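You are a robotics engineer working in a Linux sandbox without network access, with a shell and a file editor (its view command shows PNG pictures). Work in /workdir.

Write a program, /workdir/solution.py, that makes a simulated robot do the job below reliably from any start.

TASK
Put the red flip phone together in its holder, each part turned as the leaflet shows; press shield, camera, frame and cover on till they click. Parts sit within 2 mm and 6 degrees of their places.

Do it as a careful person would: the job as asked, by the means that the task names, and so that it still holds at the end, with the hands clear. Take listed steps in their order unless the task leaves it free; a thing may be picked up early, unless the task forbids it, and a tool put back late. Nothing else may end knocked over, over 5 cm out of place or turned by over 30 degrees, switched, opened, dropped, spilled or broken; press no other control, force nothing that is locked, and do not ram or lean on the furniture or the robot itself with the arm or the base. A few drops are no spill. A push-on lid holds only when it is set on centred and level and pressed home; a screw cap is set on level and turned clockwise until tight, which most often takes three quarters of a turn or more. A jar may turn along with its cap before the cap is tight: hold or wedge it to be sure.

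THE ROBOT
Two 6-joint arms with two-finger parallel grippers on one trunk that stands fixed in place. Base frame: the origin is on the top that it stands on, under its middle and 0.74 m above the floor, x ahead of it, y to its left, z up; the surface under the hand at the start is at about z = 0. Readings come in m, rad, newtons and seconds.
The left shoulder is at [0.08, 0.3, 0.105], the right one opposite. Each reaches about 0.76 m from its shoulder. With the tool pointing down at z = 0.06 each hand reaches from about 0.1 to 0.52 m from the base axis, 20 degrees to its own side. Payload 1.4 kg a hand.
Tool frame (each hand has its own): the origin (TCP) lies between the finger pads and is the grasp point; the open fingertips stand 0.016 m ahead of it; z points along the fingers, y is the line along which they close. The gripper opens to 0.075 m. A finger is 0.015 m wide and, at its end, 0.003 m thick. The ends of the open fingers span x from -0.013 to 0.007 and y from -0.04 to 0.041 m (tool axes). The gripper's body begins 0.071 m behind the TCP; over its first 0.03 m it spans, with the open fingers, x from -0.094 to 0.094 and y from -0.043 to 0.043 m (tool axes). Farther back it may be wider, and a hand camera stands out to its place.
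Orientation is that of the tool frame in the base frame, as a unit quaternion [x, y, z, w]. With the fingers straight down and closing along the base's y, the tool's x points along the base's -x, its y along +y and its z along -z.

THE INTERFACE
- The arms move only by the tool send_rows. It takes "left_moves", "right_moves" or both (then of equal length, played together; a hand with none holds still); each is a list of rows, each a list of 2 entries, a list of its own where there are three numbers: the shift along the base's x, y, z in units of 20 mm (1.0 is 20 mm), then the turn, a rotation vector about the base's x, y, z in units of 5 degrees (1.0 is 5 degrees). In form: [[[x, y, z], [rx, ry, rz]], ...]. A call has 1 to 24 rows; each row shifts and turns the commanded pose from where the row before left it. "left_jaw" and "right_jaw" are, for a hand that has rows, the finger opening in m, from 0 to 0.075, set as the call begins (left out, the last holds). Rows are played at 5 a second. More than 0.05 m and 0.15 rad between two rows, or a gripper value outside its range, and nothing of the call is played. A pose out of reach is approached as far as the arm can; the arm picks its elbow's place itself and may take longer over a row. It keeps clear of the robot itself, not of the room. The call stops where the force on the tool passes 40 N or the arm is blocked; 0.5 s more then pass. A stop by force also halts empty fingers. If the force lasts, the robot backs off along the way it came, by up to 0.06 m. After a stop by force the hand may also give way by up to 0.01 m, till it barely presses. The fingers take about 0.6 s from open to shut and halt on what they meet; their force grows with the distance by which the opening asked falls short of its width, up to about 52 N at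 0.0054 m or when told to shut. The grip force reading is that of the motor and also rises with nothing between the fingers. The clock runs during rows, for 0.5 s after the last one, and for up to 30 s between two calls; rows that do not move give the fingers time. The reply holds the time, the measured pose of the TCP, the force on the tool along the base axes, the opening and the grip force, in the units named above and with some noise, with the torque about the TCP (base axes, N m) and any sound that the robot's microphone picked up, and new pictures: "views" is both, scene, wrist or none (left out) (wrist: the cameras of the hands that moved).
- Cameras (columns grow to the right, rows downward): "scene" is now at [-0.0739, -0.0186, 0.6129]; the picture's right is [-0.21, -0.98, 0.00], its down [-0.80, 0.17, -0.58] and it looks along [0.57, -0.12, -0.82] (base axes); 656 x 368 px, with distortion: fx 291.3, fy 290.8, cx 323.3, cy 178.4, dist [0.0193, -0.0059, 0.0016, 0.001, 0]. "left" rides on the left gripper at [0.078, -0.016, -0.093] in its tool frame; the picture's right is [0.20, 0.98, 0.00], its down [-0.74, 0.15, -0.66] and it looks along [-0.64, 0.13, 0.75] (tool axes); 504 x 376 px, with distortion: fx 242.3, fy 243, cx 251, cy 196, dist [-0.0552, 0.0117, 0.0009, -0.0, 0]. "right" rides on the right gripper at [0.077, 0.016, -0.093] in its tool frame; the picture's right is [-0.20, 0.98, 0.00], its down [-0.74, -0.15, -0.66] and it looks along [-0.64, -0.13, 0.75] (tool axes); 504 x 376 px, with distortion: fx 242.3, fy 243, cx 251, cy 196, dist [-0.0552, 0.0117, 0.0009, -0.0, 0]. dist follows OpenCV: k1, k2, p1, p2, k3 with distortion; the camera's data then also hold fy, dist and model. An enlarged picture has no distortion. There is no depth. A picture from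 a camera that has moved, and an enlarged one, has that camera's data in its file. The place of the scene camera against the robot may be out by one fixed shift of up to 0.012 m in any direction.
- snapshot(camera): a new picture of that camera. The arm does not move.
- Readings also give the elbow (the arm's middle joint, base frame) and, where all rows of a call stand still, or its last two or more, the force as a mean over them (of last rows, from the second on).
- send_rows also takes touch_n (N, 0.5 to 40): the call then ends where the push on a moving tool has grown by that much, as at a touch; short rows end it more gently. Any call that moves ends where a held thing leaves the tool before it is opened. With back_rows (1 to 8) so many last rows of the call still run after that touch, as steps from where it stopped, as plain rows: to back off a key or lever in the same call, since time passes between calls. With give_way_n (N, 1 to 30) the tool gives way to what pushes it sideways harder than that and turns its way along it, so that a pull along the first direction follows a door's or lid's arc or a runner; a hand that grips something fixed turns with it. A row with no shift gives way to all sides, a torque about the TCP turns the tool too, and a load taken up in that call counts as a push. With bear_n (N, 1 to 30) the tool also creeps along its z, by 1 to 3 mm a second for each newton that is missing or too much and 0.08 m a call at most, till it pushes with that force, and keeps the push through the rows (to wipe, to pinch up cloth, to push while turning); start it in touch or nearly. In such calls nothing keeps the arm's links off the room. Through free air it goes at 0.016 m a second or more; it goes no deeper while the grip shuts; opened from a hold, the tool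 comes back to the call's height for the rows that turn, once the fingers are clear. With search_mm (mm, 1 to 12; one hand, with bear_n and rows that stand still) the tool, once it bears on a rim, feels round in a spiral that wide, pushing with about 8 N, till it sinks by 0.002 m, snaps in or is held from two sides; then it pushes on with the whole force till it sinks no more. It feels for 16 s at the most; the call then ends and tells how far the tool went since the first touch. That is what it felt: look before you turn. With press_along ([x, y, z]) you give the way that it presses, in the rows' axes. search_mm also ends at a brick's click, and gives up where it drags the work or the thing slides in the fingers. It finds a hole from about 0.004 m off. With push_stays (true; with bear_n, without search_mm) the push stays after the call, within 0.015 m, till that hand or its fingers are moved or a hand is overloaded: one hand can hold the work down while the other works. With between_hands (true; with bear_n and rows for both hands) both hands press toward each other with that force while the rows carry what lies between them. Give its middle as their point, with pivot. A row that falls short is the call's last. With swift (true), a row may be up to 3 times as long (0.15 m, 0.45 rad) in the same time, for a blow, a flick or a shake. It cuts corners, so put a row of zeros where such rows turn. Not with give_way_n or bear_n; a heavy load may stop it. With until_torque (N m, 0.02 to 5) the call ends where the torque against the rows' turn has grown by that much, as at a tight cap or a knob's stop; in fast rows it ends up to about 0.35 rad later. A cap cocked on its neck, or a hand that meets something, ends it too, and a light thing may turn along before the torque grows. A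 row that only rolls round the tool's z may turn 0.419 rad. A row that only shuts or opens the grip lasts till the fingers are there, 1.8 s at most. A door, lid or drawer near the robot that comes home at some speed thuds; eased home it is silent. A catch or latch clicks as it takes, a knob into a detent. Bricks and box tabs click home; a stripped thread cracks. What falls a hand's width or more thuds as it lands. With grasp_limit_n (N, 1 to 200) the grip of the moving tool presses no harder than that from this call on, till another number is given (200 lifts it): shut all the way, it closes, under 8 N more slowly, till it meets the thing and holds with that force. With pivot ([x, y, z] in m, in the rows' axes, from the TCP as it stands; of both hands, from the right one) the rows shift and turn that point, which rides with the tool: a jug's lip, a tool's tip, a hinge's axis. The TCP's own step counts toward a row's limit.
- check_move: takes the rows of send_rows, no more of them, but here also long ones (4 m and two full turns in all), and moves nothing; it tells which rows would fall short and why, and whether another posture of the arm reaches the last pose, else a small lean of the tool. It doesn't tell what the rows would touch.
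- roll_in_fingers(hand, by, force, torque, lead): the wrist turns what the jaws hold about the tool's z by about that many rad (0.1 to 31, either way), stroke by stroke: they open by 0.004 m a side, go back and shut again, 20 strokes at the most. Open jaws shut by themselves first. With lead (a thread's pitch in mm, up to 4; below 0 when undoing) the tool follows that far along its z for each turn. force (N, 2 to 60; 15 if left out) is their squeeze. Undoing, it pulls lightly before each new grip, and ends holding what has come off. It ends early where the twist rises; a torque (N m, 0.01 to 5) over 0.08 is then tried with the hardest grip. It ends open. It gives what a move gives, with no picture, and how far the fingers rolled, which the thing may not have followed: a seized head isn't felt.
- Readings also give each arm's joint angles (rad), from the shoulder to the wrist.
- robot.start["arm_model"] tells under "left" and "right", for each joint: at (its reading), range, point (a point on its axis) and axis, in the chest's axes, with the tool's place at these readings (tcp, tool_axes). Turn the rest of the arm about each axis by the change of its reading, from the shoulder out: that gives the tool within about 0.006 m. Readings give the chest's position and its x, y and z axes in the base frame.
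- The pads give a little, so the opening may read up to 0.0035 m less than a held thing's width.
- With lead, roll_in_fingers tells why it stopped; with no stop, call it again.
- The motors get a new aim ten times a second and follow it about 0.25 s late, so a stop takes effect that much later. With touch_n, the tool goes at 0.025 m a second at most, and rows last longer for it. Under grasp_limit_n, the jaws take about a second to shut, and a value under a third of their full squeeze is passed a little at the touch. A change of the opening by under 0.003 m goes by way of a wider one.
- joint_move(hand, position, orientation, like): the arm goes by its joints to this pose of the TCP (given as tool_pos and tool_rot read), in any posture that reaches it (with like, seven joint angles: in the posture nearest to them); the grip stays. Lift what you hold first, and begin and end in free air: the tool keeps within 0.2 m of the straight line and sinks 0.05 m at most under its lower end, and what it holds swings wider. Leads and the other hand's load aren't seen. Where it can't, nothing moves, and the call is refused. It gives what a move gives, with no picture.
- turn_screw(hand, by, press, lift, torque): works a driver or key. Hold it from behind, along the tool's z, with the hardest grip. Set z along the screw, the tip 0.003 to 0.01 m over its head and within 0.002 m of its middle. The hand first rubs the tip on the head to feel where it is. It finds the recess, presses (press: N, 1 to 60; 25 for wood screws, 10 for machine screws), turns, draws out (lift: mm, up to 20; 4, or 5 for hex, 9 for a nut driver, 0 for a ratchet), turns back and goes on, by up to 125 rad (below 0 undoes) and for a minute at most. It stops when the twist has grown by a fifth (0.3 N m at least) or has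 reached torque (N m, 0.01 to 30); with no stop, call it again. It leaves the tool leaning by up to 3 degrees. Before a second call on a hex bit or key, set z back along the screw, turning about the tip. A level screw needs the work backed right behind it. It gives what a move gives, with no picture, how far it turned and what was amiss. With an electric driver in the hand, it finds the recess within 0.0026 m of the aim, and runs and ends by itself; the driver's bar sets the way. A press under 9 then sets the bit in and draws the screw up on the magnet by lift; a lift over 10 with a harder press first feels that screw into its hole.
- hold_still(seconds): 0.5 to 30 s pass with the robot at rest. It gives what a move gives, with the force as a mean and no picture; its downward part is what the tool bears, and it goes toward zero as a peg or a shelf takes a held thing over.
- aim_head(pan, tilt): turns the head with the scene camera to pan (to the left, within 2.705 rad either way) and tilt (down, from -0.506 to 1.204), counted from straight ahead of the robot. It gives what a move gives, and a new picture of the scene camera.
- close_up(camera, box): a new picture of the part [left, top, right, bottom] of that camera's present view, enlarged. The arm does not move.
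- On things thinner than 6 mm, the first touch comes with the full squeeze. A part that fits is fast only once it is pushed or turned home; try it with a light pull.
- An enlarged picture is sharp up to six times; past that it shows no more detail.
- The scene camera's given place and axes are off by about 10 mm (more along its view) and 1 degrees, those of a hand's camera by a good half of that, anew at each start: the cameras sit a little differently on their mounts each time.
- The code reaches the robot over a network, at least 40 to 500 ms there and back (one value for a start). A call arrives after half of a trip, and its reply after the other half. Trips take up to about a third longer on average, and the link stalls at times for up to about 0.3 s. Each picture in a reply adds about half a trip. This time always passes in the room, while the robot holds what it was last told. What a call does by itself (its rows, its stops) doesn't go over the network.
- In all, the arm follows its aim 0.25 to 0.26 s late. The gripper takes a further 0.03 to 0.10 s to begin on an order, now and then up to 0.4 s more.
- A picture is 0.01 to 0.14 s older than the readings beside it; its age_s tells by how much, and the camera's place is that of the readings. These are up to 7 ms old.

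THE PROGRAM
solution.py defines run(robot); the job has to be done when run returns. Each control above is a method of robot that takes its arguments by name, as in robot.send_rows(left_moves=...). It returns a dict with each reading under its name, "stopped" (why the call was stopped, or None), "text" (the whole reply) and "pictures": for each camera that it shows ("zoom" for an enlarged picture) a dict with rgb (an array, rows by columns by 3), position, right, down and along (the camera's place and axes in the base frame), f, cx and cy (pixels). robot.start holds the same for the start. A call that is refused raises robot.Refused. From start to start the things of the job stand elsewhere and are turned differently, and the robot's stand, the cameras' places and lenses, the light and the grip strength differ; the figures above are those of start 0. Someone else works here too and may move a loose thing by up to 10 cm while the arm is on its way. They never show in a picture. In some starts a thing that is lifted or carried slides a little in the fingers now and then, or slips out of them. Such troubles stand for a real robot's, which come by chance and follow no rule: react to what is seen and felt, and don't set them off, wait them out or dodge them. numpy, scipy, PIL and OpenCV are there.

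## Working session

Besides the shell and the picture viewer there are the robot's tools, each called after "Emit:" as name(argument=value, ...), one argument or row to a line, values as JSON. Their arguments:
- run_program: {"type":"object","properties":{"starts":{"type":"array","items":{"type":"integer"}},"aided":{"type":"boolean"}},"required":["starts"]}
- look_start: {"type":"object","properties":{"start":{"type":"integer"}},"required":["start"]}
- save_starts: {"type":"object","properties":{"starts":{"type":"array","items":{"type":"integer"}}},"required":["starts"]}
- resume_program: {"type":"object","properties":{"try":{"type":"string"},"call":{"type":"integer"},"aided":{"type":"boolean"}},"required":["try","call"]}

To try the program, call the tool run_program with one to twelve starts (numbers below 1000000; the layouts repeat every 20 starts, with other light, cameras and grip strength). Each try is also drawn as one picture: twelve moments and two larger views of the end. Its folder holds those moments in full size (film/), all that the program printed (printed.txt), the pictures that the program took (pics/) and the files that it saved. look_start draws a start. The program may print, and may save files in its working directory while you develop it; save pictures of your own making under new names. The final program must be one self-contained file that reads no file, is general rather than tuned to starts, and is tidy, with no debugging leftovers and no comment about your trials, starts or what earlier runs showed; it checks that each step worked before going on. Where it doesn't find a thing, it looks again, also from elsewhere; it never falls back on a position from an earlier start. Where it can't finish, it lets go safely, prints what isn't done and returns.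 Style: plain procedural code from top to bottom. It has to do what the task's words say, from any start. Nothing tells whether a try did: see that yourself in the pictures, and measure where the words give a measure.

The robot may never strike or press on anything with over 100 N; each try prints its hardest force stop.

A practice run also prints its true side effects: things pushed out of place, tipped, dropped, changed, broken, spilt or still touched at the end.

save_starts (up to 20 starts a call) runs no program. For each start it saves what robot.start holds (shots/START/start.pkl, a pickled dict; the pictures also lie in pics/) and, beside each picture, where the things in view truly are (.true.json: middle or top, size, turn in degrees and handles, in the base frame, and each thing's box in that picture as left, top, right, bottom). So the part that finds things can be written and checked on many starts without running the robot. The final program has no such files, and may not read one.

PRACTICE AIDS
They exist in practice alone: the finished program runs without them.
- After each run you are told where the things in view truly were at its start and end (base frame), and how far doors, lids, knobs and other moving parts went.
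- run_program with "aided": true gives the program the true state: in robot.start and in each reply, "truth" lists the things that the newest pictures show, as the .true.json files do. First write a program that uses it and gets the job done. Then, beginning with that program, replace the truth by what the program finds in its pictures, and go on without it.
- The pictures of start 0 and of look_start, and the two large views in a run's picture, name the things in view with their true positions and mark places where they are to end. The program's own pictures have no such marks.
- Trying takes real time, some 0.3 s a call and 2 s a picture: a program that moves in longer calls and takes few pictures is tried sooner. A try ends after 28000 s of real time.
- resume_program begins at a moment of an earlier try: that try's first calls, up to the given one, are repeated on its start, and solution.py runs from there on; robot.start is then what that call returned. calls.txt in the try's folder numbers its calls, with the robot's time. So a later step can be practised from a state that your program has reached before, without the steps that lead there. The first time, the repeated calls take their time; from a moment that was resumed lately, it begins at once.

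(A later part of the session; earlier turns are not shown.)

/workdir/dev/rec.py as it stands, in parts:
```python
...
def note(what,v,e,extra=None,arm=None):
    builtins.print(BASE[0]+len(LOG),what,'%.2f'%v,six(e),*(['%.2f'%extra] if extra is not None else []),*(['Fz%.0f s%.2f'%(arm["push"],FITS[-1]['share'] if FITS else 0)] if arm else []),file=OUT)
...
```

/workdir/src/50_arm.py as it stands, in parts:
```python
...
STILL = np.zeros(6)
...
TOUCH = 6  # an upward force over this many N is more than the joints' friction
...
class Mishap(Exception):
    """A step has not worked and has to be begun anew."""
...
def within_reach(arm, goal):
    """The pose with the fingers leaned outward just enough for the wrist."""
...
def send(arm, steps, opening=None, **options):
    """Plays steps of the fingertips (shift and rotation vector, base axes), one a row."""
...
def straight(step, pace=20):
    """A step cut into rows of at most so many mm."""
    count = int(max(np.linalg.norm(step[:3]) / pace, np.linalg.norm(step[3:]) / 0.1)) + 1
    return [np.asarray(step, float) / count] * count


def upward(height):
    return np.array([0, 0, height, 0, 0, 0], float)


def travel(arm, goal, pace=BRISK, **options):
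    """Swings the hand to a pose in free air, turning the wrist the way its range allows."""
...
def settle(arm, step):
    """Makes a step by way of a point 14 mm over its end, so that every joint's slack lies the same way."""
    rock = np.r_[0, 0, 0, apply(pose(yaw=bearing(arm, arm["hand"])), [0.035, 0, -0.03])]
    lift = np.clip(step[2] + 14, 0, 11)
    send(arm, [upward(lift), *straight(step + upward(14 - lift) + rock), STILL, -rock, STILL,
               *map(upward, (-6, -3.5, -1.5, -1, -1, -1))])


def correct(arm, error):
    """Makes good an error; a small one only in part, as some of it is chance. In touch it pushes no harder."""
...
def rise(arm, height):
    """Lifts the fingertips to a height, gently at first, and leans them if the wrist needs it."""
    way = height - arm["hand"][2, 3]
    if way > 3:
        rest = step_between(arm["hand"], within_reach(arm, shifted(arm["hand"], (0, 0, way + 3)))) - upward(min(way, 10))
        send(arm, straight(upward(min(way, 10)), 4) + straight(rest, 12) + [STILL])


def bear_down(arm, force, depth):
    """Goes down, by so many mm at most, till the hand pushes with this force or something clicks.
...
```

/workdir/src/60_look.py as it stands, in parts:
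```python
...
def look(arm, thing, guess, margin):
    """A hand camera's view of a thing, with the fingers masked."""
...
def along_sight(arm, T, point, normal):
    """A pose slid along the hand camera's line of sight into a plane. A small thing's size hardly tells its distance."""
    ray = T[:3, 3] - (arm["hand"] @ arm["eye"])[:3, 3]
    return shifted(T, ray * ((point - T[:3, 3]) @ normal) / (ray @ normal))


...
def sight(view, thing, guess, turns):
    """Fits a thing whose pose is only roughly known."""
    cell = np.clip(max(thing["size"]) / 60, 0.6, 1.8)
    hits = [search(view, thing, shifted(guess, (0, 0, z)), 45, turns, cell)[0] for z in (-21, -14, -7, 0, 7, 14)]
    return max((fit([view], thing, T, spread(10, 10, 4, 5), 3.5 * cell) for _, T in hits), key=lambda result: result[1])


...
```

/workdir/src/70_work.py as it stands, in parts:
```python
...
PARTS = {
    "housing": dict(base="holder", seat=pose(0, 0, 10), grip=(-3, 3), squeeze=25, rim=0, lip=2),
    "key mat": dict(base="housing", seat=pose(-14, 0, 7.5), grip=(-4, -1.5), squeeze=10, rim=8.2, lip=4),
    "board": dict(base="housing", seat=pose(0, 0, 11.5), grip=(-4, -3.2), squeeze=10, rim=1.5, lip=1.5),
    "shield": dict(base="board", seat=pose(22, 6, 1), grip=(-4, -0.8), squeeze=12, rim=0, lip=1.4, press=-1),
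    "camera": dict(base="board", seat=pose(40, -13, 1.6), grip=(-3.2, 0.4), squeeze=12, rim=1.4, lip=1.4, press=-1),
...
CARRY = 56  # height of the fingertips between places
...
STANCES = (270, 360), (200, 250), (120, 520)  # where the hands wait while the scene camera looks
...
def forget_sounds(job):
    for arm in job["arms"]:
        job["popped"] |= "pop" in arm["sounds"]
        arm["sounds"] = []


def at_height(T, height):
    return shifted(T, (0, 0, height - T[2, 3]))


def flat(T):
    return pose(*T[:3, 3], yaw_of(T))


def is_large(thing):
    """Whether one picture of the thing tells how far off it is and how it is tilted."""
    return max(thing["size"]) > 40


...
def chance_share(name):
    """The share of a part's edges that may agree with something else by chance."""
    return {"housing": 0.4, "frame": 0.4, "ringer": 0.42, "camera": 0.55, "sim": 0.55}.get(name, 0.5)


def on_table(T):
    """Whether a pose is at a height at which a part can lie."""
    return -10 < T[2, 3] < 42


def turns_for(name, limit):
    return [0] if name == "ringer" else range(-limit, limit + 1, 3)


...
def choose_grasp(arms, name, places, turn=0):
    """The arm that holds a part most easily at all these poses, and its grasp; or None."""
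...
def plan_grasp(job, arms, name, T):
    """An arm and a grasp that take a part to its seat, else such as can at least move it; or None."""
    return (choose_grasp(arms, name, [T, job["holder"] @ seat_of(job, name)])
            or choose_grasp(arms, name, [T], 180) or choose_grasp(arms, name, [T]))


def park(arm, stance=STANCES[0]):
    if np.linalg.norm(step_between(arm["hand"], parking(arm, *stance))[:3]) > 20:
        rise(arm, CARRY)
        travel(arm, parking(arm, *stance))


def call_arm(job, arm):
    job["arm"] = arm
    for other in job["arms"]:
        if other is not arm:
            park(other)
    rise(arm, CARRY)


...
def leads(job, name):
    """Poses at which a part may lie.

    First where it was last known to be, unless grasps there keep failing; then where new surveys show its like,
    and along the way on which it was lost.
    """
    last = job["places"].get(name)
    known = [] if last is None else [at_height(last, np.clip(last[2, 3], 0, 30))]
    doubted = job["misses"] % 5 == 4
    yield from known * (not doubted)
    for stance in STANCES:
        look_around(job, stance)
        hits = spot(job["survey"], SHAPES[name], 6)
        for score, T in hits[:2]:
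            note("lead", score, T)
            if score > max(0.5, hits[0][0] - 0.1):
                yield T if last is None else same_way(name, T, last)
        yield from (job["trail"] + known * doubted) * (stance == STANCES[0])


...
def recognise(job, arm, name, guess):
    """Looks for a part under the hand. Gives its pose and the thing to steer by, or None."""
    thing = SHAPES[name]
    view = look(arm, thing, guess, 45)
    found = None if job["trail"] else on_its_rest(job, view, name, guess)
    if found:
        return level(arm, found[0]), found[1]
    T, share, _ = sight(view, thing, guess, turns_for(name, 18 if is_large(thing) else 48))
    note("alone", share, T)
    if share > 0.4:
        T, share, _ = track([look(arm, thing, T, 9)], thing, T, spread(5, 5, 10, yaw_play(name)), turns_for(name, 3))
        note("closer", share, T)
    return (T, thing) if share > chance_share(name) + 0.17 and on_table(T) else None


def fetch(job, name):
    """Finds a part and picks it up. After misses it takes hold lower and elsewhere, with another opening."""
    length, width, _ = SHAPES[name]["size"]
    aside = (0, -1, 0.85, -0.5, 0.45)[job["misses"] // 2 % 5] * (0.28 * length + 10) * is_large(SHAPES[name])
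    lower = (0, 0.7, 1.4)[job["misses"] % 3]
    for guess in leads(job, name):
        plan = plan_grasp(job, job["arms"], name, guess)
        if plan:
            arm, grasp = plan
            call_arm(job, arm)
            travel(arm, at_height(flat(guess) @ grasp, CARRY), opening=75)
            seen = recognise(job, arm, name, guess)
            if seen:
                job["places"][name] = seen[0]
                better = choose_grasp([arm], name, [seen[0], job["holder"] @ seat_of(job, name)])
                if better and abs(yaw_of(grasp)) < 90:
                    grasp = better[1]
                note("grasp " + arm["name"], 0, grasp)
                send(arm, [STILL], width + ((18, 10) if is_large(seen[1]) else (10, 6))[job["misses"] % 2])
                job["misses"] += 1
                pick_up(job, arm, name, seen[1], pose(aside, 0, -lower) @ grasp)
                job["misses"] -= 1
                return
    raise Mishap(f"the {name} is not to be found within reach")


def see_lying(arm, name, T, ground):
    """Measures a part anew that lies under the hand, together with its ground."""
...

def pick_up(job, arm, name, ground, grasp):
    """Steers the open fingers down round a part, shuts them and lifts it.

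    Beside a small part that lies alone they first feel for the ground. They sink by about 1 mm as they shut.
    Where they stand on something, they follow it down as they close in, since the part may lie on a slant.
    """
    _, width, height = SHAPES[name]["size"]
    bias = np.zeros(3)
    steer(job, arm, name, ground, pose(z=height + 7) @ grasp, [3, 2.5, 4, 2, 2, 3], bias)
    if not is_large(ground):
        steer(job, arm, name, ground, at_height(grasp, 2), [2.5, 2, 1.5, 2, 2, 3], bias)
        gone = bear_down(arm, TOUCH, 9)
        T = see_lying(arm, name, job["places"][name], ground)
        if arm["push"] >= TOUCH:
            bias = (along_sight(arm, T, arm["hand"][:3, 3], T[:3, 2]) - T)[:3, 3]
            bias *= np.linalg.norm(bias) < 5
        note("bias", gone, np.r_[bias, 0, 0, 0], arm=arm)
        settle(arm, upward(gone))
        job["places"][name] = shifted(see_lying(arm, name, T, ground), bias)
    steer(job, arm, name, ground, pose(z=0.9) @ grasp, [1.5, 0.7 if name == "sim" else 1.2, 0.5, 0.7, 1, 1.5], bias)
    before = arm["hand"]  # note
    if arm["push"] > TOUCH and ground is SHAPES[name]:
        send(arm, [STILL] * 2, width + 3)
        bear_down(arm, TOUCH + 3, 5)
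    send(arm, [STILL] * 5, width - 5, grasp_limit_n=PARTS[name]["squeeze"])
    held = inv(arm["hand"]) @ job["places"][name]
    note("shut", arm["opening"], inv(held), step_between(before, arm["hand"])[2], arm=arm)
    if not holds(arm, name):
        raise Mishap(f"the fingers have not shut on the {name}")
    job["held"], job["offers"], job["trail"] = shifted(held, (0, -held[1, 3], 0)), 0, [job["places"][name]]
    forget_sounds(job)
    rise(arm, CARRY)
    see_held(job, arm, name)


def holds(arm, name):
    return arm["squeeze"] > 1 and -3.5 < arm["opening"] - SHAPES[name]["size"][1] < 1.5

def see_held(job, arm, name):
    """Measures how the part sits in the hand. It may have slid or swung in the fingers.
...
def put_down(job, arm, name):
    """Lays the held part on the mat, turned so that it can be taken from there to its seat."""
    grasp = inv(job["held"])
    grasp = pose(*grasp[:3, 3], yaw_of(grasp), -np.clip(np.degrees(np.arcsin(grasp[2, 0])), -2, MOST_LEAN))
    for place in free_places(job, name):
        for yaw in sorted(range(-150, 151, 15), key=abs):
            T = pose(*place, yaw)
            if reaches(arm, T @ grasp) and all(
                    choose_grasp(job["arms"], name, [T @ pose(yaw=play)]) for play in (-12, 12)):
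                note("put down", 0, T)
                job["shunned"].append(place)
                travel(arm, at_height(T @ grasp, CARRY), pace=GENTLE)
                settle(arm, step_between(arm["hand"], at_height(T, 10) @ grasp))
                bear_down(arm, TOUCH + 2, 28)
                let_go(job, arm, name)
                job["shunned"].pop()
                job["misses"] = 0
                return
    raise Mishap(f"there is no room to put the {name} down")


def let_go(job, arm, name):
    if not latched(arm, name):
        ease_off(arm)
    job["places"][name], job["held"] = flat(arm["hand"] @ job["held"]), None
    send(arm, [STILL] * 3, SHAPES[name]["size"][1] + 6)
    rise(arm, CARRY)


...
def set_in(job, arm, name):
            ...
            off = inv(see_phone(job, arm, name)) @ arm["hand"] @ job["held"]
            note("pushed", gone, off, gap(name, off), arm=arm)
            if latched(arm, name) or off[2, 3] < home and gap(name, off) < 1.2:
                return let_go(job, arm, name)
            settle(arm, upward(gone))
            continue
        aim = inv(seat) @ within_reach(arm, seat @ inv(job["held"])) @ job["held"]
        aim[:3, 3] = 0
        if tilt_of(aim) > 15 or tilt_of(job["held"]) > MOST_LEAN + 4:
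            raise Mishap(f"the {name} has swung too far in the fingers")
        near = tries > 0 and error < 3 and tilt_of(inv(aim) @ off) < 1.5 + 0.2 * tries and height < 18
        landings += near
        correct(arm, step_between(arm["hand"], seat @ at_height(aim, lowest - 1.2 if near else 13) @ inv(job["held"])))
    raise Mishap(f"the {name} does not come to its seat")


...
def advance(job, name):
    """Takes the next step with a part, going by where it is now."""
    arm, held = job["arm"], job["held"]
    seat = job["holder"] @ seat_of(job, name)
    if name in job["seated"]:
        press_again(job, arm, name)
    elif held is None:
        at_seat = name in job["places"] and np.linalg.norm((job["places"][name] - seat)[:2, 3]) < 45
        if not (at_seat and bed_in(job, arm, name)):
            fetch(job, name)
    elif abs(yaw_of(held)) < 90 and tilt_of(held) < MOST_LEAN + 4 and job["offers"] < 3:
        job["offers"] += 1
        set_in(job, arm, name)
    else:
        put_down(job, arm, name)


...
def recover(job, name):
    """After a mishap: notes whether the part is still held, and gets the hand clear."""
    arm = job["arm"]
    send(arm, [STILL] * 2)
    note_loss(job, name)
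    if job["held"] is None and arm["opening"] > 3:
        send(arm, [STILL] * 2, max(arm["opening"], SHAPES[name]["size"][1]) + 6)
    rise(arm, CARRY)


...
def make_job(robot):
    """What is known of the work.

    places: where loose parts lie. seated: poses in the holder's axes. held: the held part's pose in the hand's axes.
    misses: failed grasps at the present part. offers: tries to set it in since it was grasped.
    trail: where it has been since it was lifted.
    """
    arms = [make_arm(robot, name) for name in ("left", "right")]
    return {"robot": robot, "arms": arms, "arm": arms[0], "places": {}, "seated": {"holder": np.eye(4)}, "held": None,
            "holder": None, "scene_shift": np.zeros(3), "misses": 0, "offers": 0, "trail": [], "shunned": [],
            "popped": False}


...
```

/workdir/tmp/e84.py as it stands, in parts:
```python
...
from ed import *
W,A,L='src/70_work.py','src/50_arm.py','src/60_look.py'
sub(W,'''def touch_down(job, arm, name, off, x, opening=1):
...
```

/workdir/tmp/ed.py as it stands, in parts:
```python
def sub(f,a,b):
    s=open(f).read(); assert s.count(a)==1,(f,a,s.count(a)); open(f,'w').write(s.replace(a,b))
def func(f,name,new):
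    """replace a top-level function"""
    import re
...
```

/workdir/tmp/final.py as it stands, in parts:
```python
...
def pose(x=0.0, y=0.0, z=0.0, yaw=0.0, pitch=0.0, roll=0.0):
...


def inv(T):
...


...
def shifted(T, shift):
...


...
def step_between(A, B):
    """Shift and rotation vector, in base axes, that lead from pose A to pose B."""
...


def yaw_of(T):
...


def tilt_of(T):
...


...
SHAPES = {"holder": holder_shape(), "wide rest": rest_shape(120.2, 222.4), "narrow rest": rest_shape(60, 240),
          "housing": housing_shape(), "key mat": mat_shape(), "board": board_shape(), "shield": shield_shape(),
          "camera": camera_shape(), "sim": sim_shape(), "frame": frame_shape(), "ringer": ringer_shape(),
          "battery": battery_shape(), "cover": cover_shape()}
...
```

View /workdir/tmp/a.png

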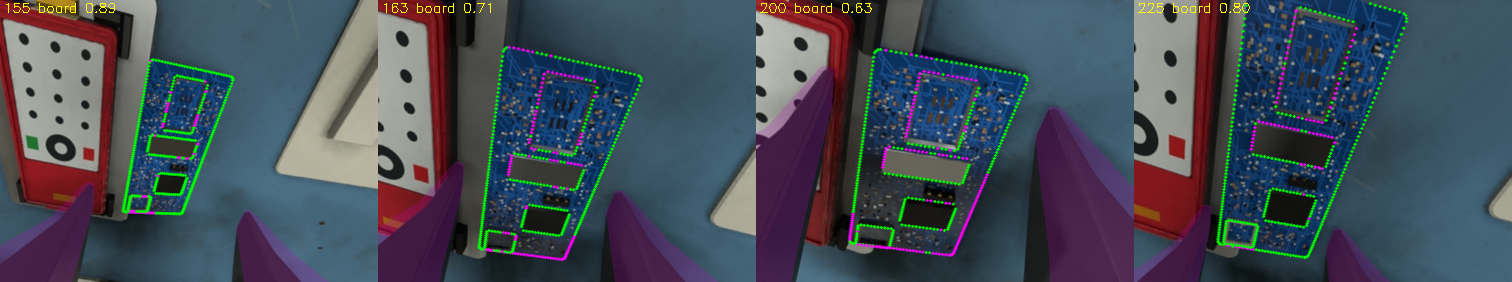

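```bash
cd /workdir && cat > tmp/e85.py <<'EOF'
import sys; sys.path.insert(0,'/workdir/tmp')
from ed import *
W,A,L='src/70_work.py','src/50_arm.py','src/60_look.py'
sub(W,'''def park(arm, stance=STANCES[0]):''','''def extents(name, grasp):
    """A part's length along the fingers' ends, and its width between them."""
    length, width, _ = SHAPES[name]["size"]
    return (length, width) if abs(grasp[1, 1]) > 0.7 else (width, length)


def grasps_for(job, arm, name, T):
    """An arm's grasps for a lying part, in the order in which to try them: across it and along it, then off its middle.

    Where the part lies on a slant, the jaws had better close along a level line, and the fingers stay upright.
    """
    plans = [plan_grasp(job, [arm], name, T)]
    if SHAPES[name]["size"][0] < 68:
        plans.append(choose_grasp([arm], name, [T], 90) or choose_grasp([arm], name, [T], -90))
    ways = [plan[1] for plan in plans if plan][::-1 if abs(T[2, 1]) > abs(T[2, 0]) + 0.25 else 1]
    grasps = []
    for aside in (0, -1, 0.85, -0.5, 0.45):
        for way in ways:
            along = flat(way)[:3, 0]
            reach = 0.28 * extents(name, way)[0] + 10 * (extents(name, way)[0] > 45)
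            grasps.append(shifted(way, aside * reach * along) @ pose(pitch=np.degrees(np.arcsin(T[2, :3] @ along))))
    return grasps


def park(arm, stance=STANCES[0]):''')
func(W,'fetch','''
def fetch(job, name):
    """Finds a part and picks it up. After misses it takes hold lower, with another opening, and elsewhere."""
    for guess in leads(job, name):
        plan = plan_grasp(job, job["arms"], name, guess)
        if plan:
            arm = plan[0]
            call_arm(job, arm)
            travel(arm, at_height(flat(guess) @ plan[1], CARRY), opening=75)
            T, ground = recognise(job, arm, name, guess)
            if ground:
                job["places"][name], misses = T, job["misses"]
                job["misses"] += 1
                grasps = grasps_for(job, arm, name, T) or [plan[1]]
                grasp = shifted(grasps[misses // 2 % len(grasps)], (0, 0, -1.2 * (misses % 2)))
                note("grasp " + arm["name"], misses, grasp)
                if abs(yaw_of(inv(arm["hand"]) @ T @ grasp)) > 25:
                    travel(arm, at_height(T @ grasp, CARRY))
                    job["places"][name] = sight(look(arm, ground, T, 45), ground, T, turns_for(name, 6))[0]
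                send(arm, [STILL], extents(name, grasp)[1] + ((18, 10) if is_large(ground) else (10, 6))[misses % 2])
                pick_up(job, arm, name, ground, grasp)
                job["misses"] = 0
                return
    raise Mishap(f"the {name} is not to be found within reach")
''')
sub(W,'''Gives its pose and the thing to steer by, or None."""''','''Gives its pose and its ground: the thing to steer by, None if it is not there."""''')
sub(W,'return (T, thing) if share > chance_share(name) + 0.17 and on_table(T) else None','return T, thing if share > chance_share(name) + 0.17 and on_table(T) else None')
func(W,'steer','''
def steer(job, arm, name, ground, grasp, height, tolerance, bias):
    """Brings the fingertips over their grasp of a lying part, to a height on it or as far down as they get."""
    for tries in range(10):
        goal = shifted(job["places"][name] @ grasp, (0, 0, height - grasp[2, 3]))
        error = step_between(arm["hand"], within_reach(arm, goal))
        note("pick", height, error, arm=arm)
        own = np.r_[error[:3] @ flat(goal)[:3, :3], np.degrees(error[3:]) @ flat(goal)[:3, :3]]
        if arm["push"] > TOUCH and tries > 0 and height - own[2] > max(SHAPES[name]["size"][2] + 2.5, 6.5):
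            job["misses"] += job["misses"] % 2
            break
        if arm["push"] > TOUCH and tries > 1:
            own[2] = max(own[2], 0)
        if (np.abs(own) < np.multiply(tolerance, 1 + tries / 6)).all():
            return
        correct(arm, error)
        job["places"][name] = shifted(see_lying(arm, name, shifted(job["places"][name], -bias), ground), bias)
    raise Mishap(f"the fingers do not get round the {name}")
''')
func(W,'pick_up','''
def pick_up(job, arm, name, ground, grasp):
    """Steers the open fingers down round a part, shuts them and lifts it.

    Beside a small part that lies flat and alone they first feel for the ground. They sink by about 1 mm as they shut.
    Where they stand on something, they follow it down as they close in, and squeeze only once they bear on it less.
    """
    job["width"], bias = extents(name, grasp)[1], np.zeros(3)
    steer(job, arm, name, ground, grasp, SHAPES[name]["size"][2] + 8, [3, 2.5, 4, 2, 2, 3], bias)
    if not is_large(ground) and tilt_of(job["places"][name]) < 10:
        steer(job, arm, name, ground, grasp, 2, [2.5, 2, 1.5, 2, 2, 3], bias)
        gone = bear_down(arm, TOUCH, 9)
        T = see_lying(arm, name, job["places"][name], ground)
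        if arm["push"] >= TOUCH:
            bias = (along_sight(arm, T, arm["hand"][:3, 3], T[:3, 2]) - T)[:3, 3]
            bias *= np.linalg.norm(bias) < 5
        note("bias", gone, np.r_[bias, 0, 0, 0], arm=arm)
        settle(arm, upward(gone))
        job["places"][name] = shifted(see_lying(arm, name, T, ground), bias)
    steer(job, arm, name, ground, grasp, grasp[2, 3] + 0.9, [1.5, 0.6 if name == "sim" else 1.1, 0.6, 0.7, 1, 1.5], bias)
    before = arm["hand"]  # note
    grounded = arm["push"] > TOUCH and ground is SHAPES[name]
    if grounded:
        send(arm, [STILL] * 2, job["width"] + 3)
        bear_down(arm, TOUCH + 3, 5)
    send(arm, [STILL] * 5, job["width"] - 5, grasp_limit_n=PARTS[name]["squeeze"])
    if grounded:
        send(arm, [STILL] * 4 + straight(upward(1 + max(arm["push"], 0) / 3), 1) + [STILL] * 6)
    held = inv(arm["hand"]) @ job["places"][name]
    note("shut", arm["opening"], inv(held), step_between(before, arm["hand"])[2], arm=arm)
    if not spans(job, arm):
        raise Mishap(f"the fingers have not shut on the {name}")
    job["held"], job["offers"], job["trail"] = shifted(held, (0, -held[1, 3], 0)), 0, [job["places"][name]]
    forget_sounds(job)
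    rise(arm, CARRY)
    see_held(job, arm, name)
''')
func(W,'holds','''
def spans(job, arm):
    return -3.5 < arm["opening"] - job["width"] < 1.5


def holds(job, arm):
    return spans(job, arm) and arm["squeeze"] > 1
''')
s=open(W).read().replace('holds(arm, name)','holds(job, arm)'); open(W,'w').write(s)
sub(W,'send(arm, [STILL] * 3, SHAPES[name]["size"][1] + 6)','send(arm, [STILL] * 3, job["width"] + 6)')
sub(W,'max(arm["opening"], SHAPES[name]["size"][1]) + 6','max(arm["opening"], job["width"]) + 6')
sub(W,'''                job["shunned"].pop()
                job["misses"] = 0
''','''                job["shunned"].pop()
''')
sub(W,'if tilt_of(aim) > 15 or','if tilt_of(aim) > 9 or')
sub(W,'abs(yaw_of(held)) < 90 and tilt','abs(yaw_of(held)) < 45 and tilt')
sub(W,'''            "popped": False}''','''            "width": 0, "popped": False}''')
sub(W,'''    trail: where it has been since it was lifted.
''','''    width: its width between the fingers. trail: where it has been since it was lifted.
''')
sub(W,'doubted = job["misses"] % 5 == 4','doubted = job["misses"] % 8 == 6')
EOF
python3 tmp/e85.py; cd dev; sh part.sh 042_start115 frame | grep -v "raw" | cut -c1-90 | head -30; sh part.sh 042_start115 camera | grep -E "shut|PRINT|rest|alone|closer|result"
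```

```text
545 on rest 1.0 [-0.0 0.0 0.0 | 0.0 -0.0 0.0] 0.8
545 on rest 1.0 [-0.0 0.1 0.0 | 0.0 -0.0 -0.0] 0.8
545 grasp right 0.0 [-2.5 0.0 -0.8 | 0.0 -24.0 0.0]
546 pick 10.2 [11.1 -7.9 -31.3 | -2.0 -2.5 1.1] Fz1 s1.0
548 pick 10.2 [-1.9 0.1 -1.6 | -1.0 -0.5 1.1] Fz2 s0.9
548 pick 0.1 [-1.9 0.1 -11.7 | -1.0 -0.5 1.1] Fz2 s0.9
550 pick 0.1 [-0.5 -0.0 -0.4 | -0.7 -0.2 0.4] Fz2 s0.9
552 pick 0.1 [0.0 0.0 0.2 | -0.2 -0.0 0.4] Fz2 s0.9
553 shut 19.2 [-0.4 -0.0 -0.0 | 0.1 -24.1 -0.3] 0.1 Fz1 s0.9
558 set 6.1 [-1.0 2.7 30.5 | 2.1 -2.9 0.7] 2.7 Fz-2 s0.7
561 set 6.0 [-2.0 -3.1 7.7 | 0.0 -1.9 0.5] 3.1 Fz2 s0.7
562    ! send_rows ['right hand out of reach, approached as far as the arm can: row 2 (row
562 PRINT ringer: the arm fell short
566 set 6.0 [-4.3 -0.2 20.3 | 1.8 -1.6 0.4] 4.3 Fz2 s0.7
569 set 6.1 [-0.6 0.4 13.1 | 2.5 -0.9 -0.7] 0.6 Fz2 s0.7
572 set 6.0 [-1.0 0.5 11.9 | 1.3 -2.0 0.9] 1.0 Fz1 s0.7
575 set 6.1 [-0.8 -1.9 5.1 | 1.0 -2.0 0.5] 1.9 Fz3 s0.7
578 set 6.0 [-0.5 -1.2 6.8 | 0.8 -1.1 0.4] 1.2 Fz4 s0.7
581 set 6.1 [-0.9 -1.8 5.0 | 0.9 -1.0 0.1] 1.8 Fz3 s0.7
584 set 6.0 [-0.7 -1.9 4.7 | 0.4 -1.0 0.2] 1.9 Fz4 s0.7
587 set 6.0 [-0.8 -2.5 4.6 | 0.3 -1.7 0.7] 2.5 Fz5 s0.7
590 set 6.0 [-1.1 -1.9 4.7 | 0.3 -1.0 0.3] 1.9 Fz4 s0.7
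593 set 6.0 [-0.9 -2.2 4.4 | -0.4 -2.1 1.6] 2.2 Fz6 s0.7
596 set 6.0 [-1.0 -0.3 6.6 | -0.0 -2.8 1.8] 1.0 Fz8 s0.7
599 set 6.0 [-0.7 -2.0 4.7 | 0.4 -1.3 0.3] 2.0 Fz5 s0.7
602 set 6.0 [-2.6 -2.9 4.3 | -0.2 -1.3 0.8] 2.9 Fz7 s0.7
605 set 6.0 [1.0 1.6 6.3 | 1.2 -2.0 0.6] 1.6 Fz10 s0.7
606    ! send_rows ['right hand out of reach, approached as far as the arm can: row 2 (row
606 PRINT ringer: the arm fell short
611 set 6.0 [2.7 4.2 27.9 | 3.7 -2.5 -0.2] 4.2 Fz-3 s0.7
399 on rest 1.0 [0.0 0.0 0.0 | 0.0 -0.0 0.0] 0.9
399 on rest 1.0 [0.0 0.0 0.0 | 0.0 -0.0 0.0] 0.9
409 shut 14.6 [-3.5 -0.7 -4.1 | -0.0 -14.1 0.2] -2.1 Fz0 s0.9
452 result 0.5 [0.7 -0.3 0.0 | -0.0 0.5 0.0] 0.7
456 alone 0.9 [346.3 74.6 22.7 | 0.2 0.0 -2.7]
457 closer 0.9 [346.0 74.6 22.8 | 0.1 -0.5 -2.8]
474 shut 18.4 [-3.1 -0.4 -0.4 | -0.4 -4.0 -0.0] -0.3 Fz12 s0.9
474 PRINT sim: the fingers have not shut on the sim
483 result 0.9 [0.6 -0.0 -0.3 | 0.5 0.7 -0.1] 0.6
```

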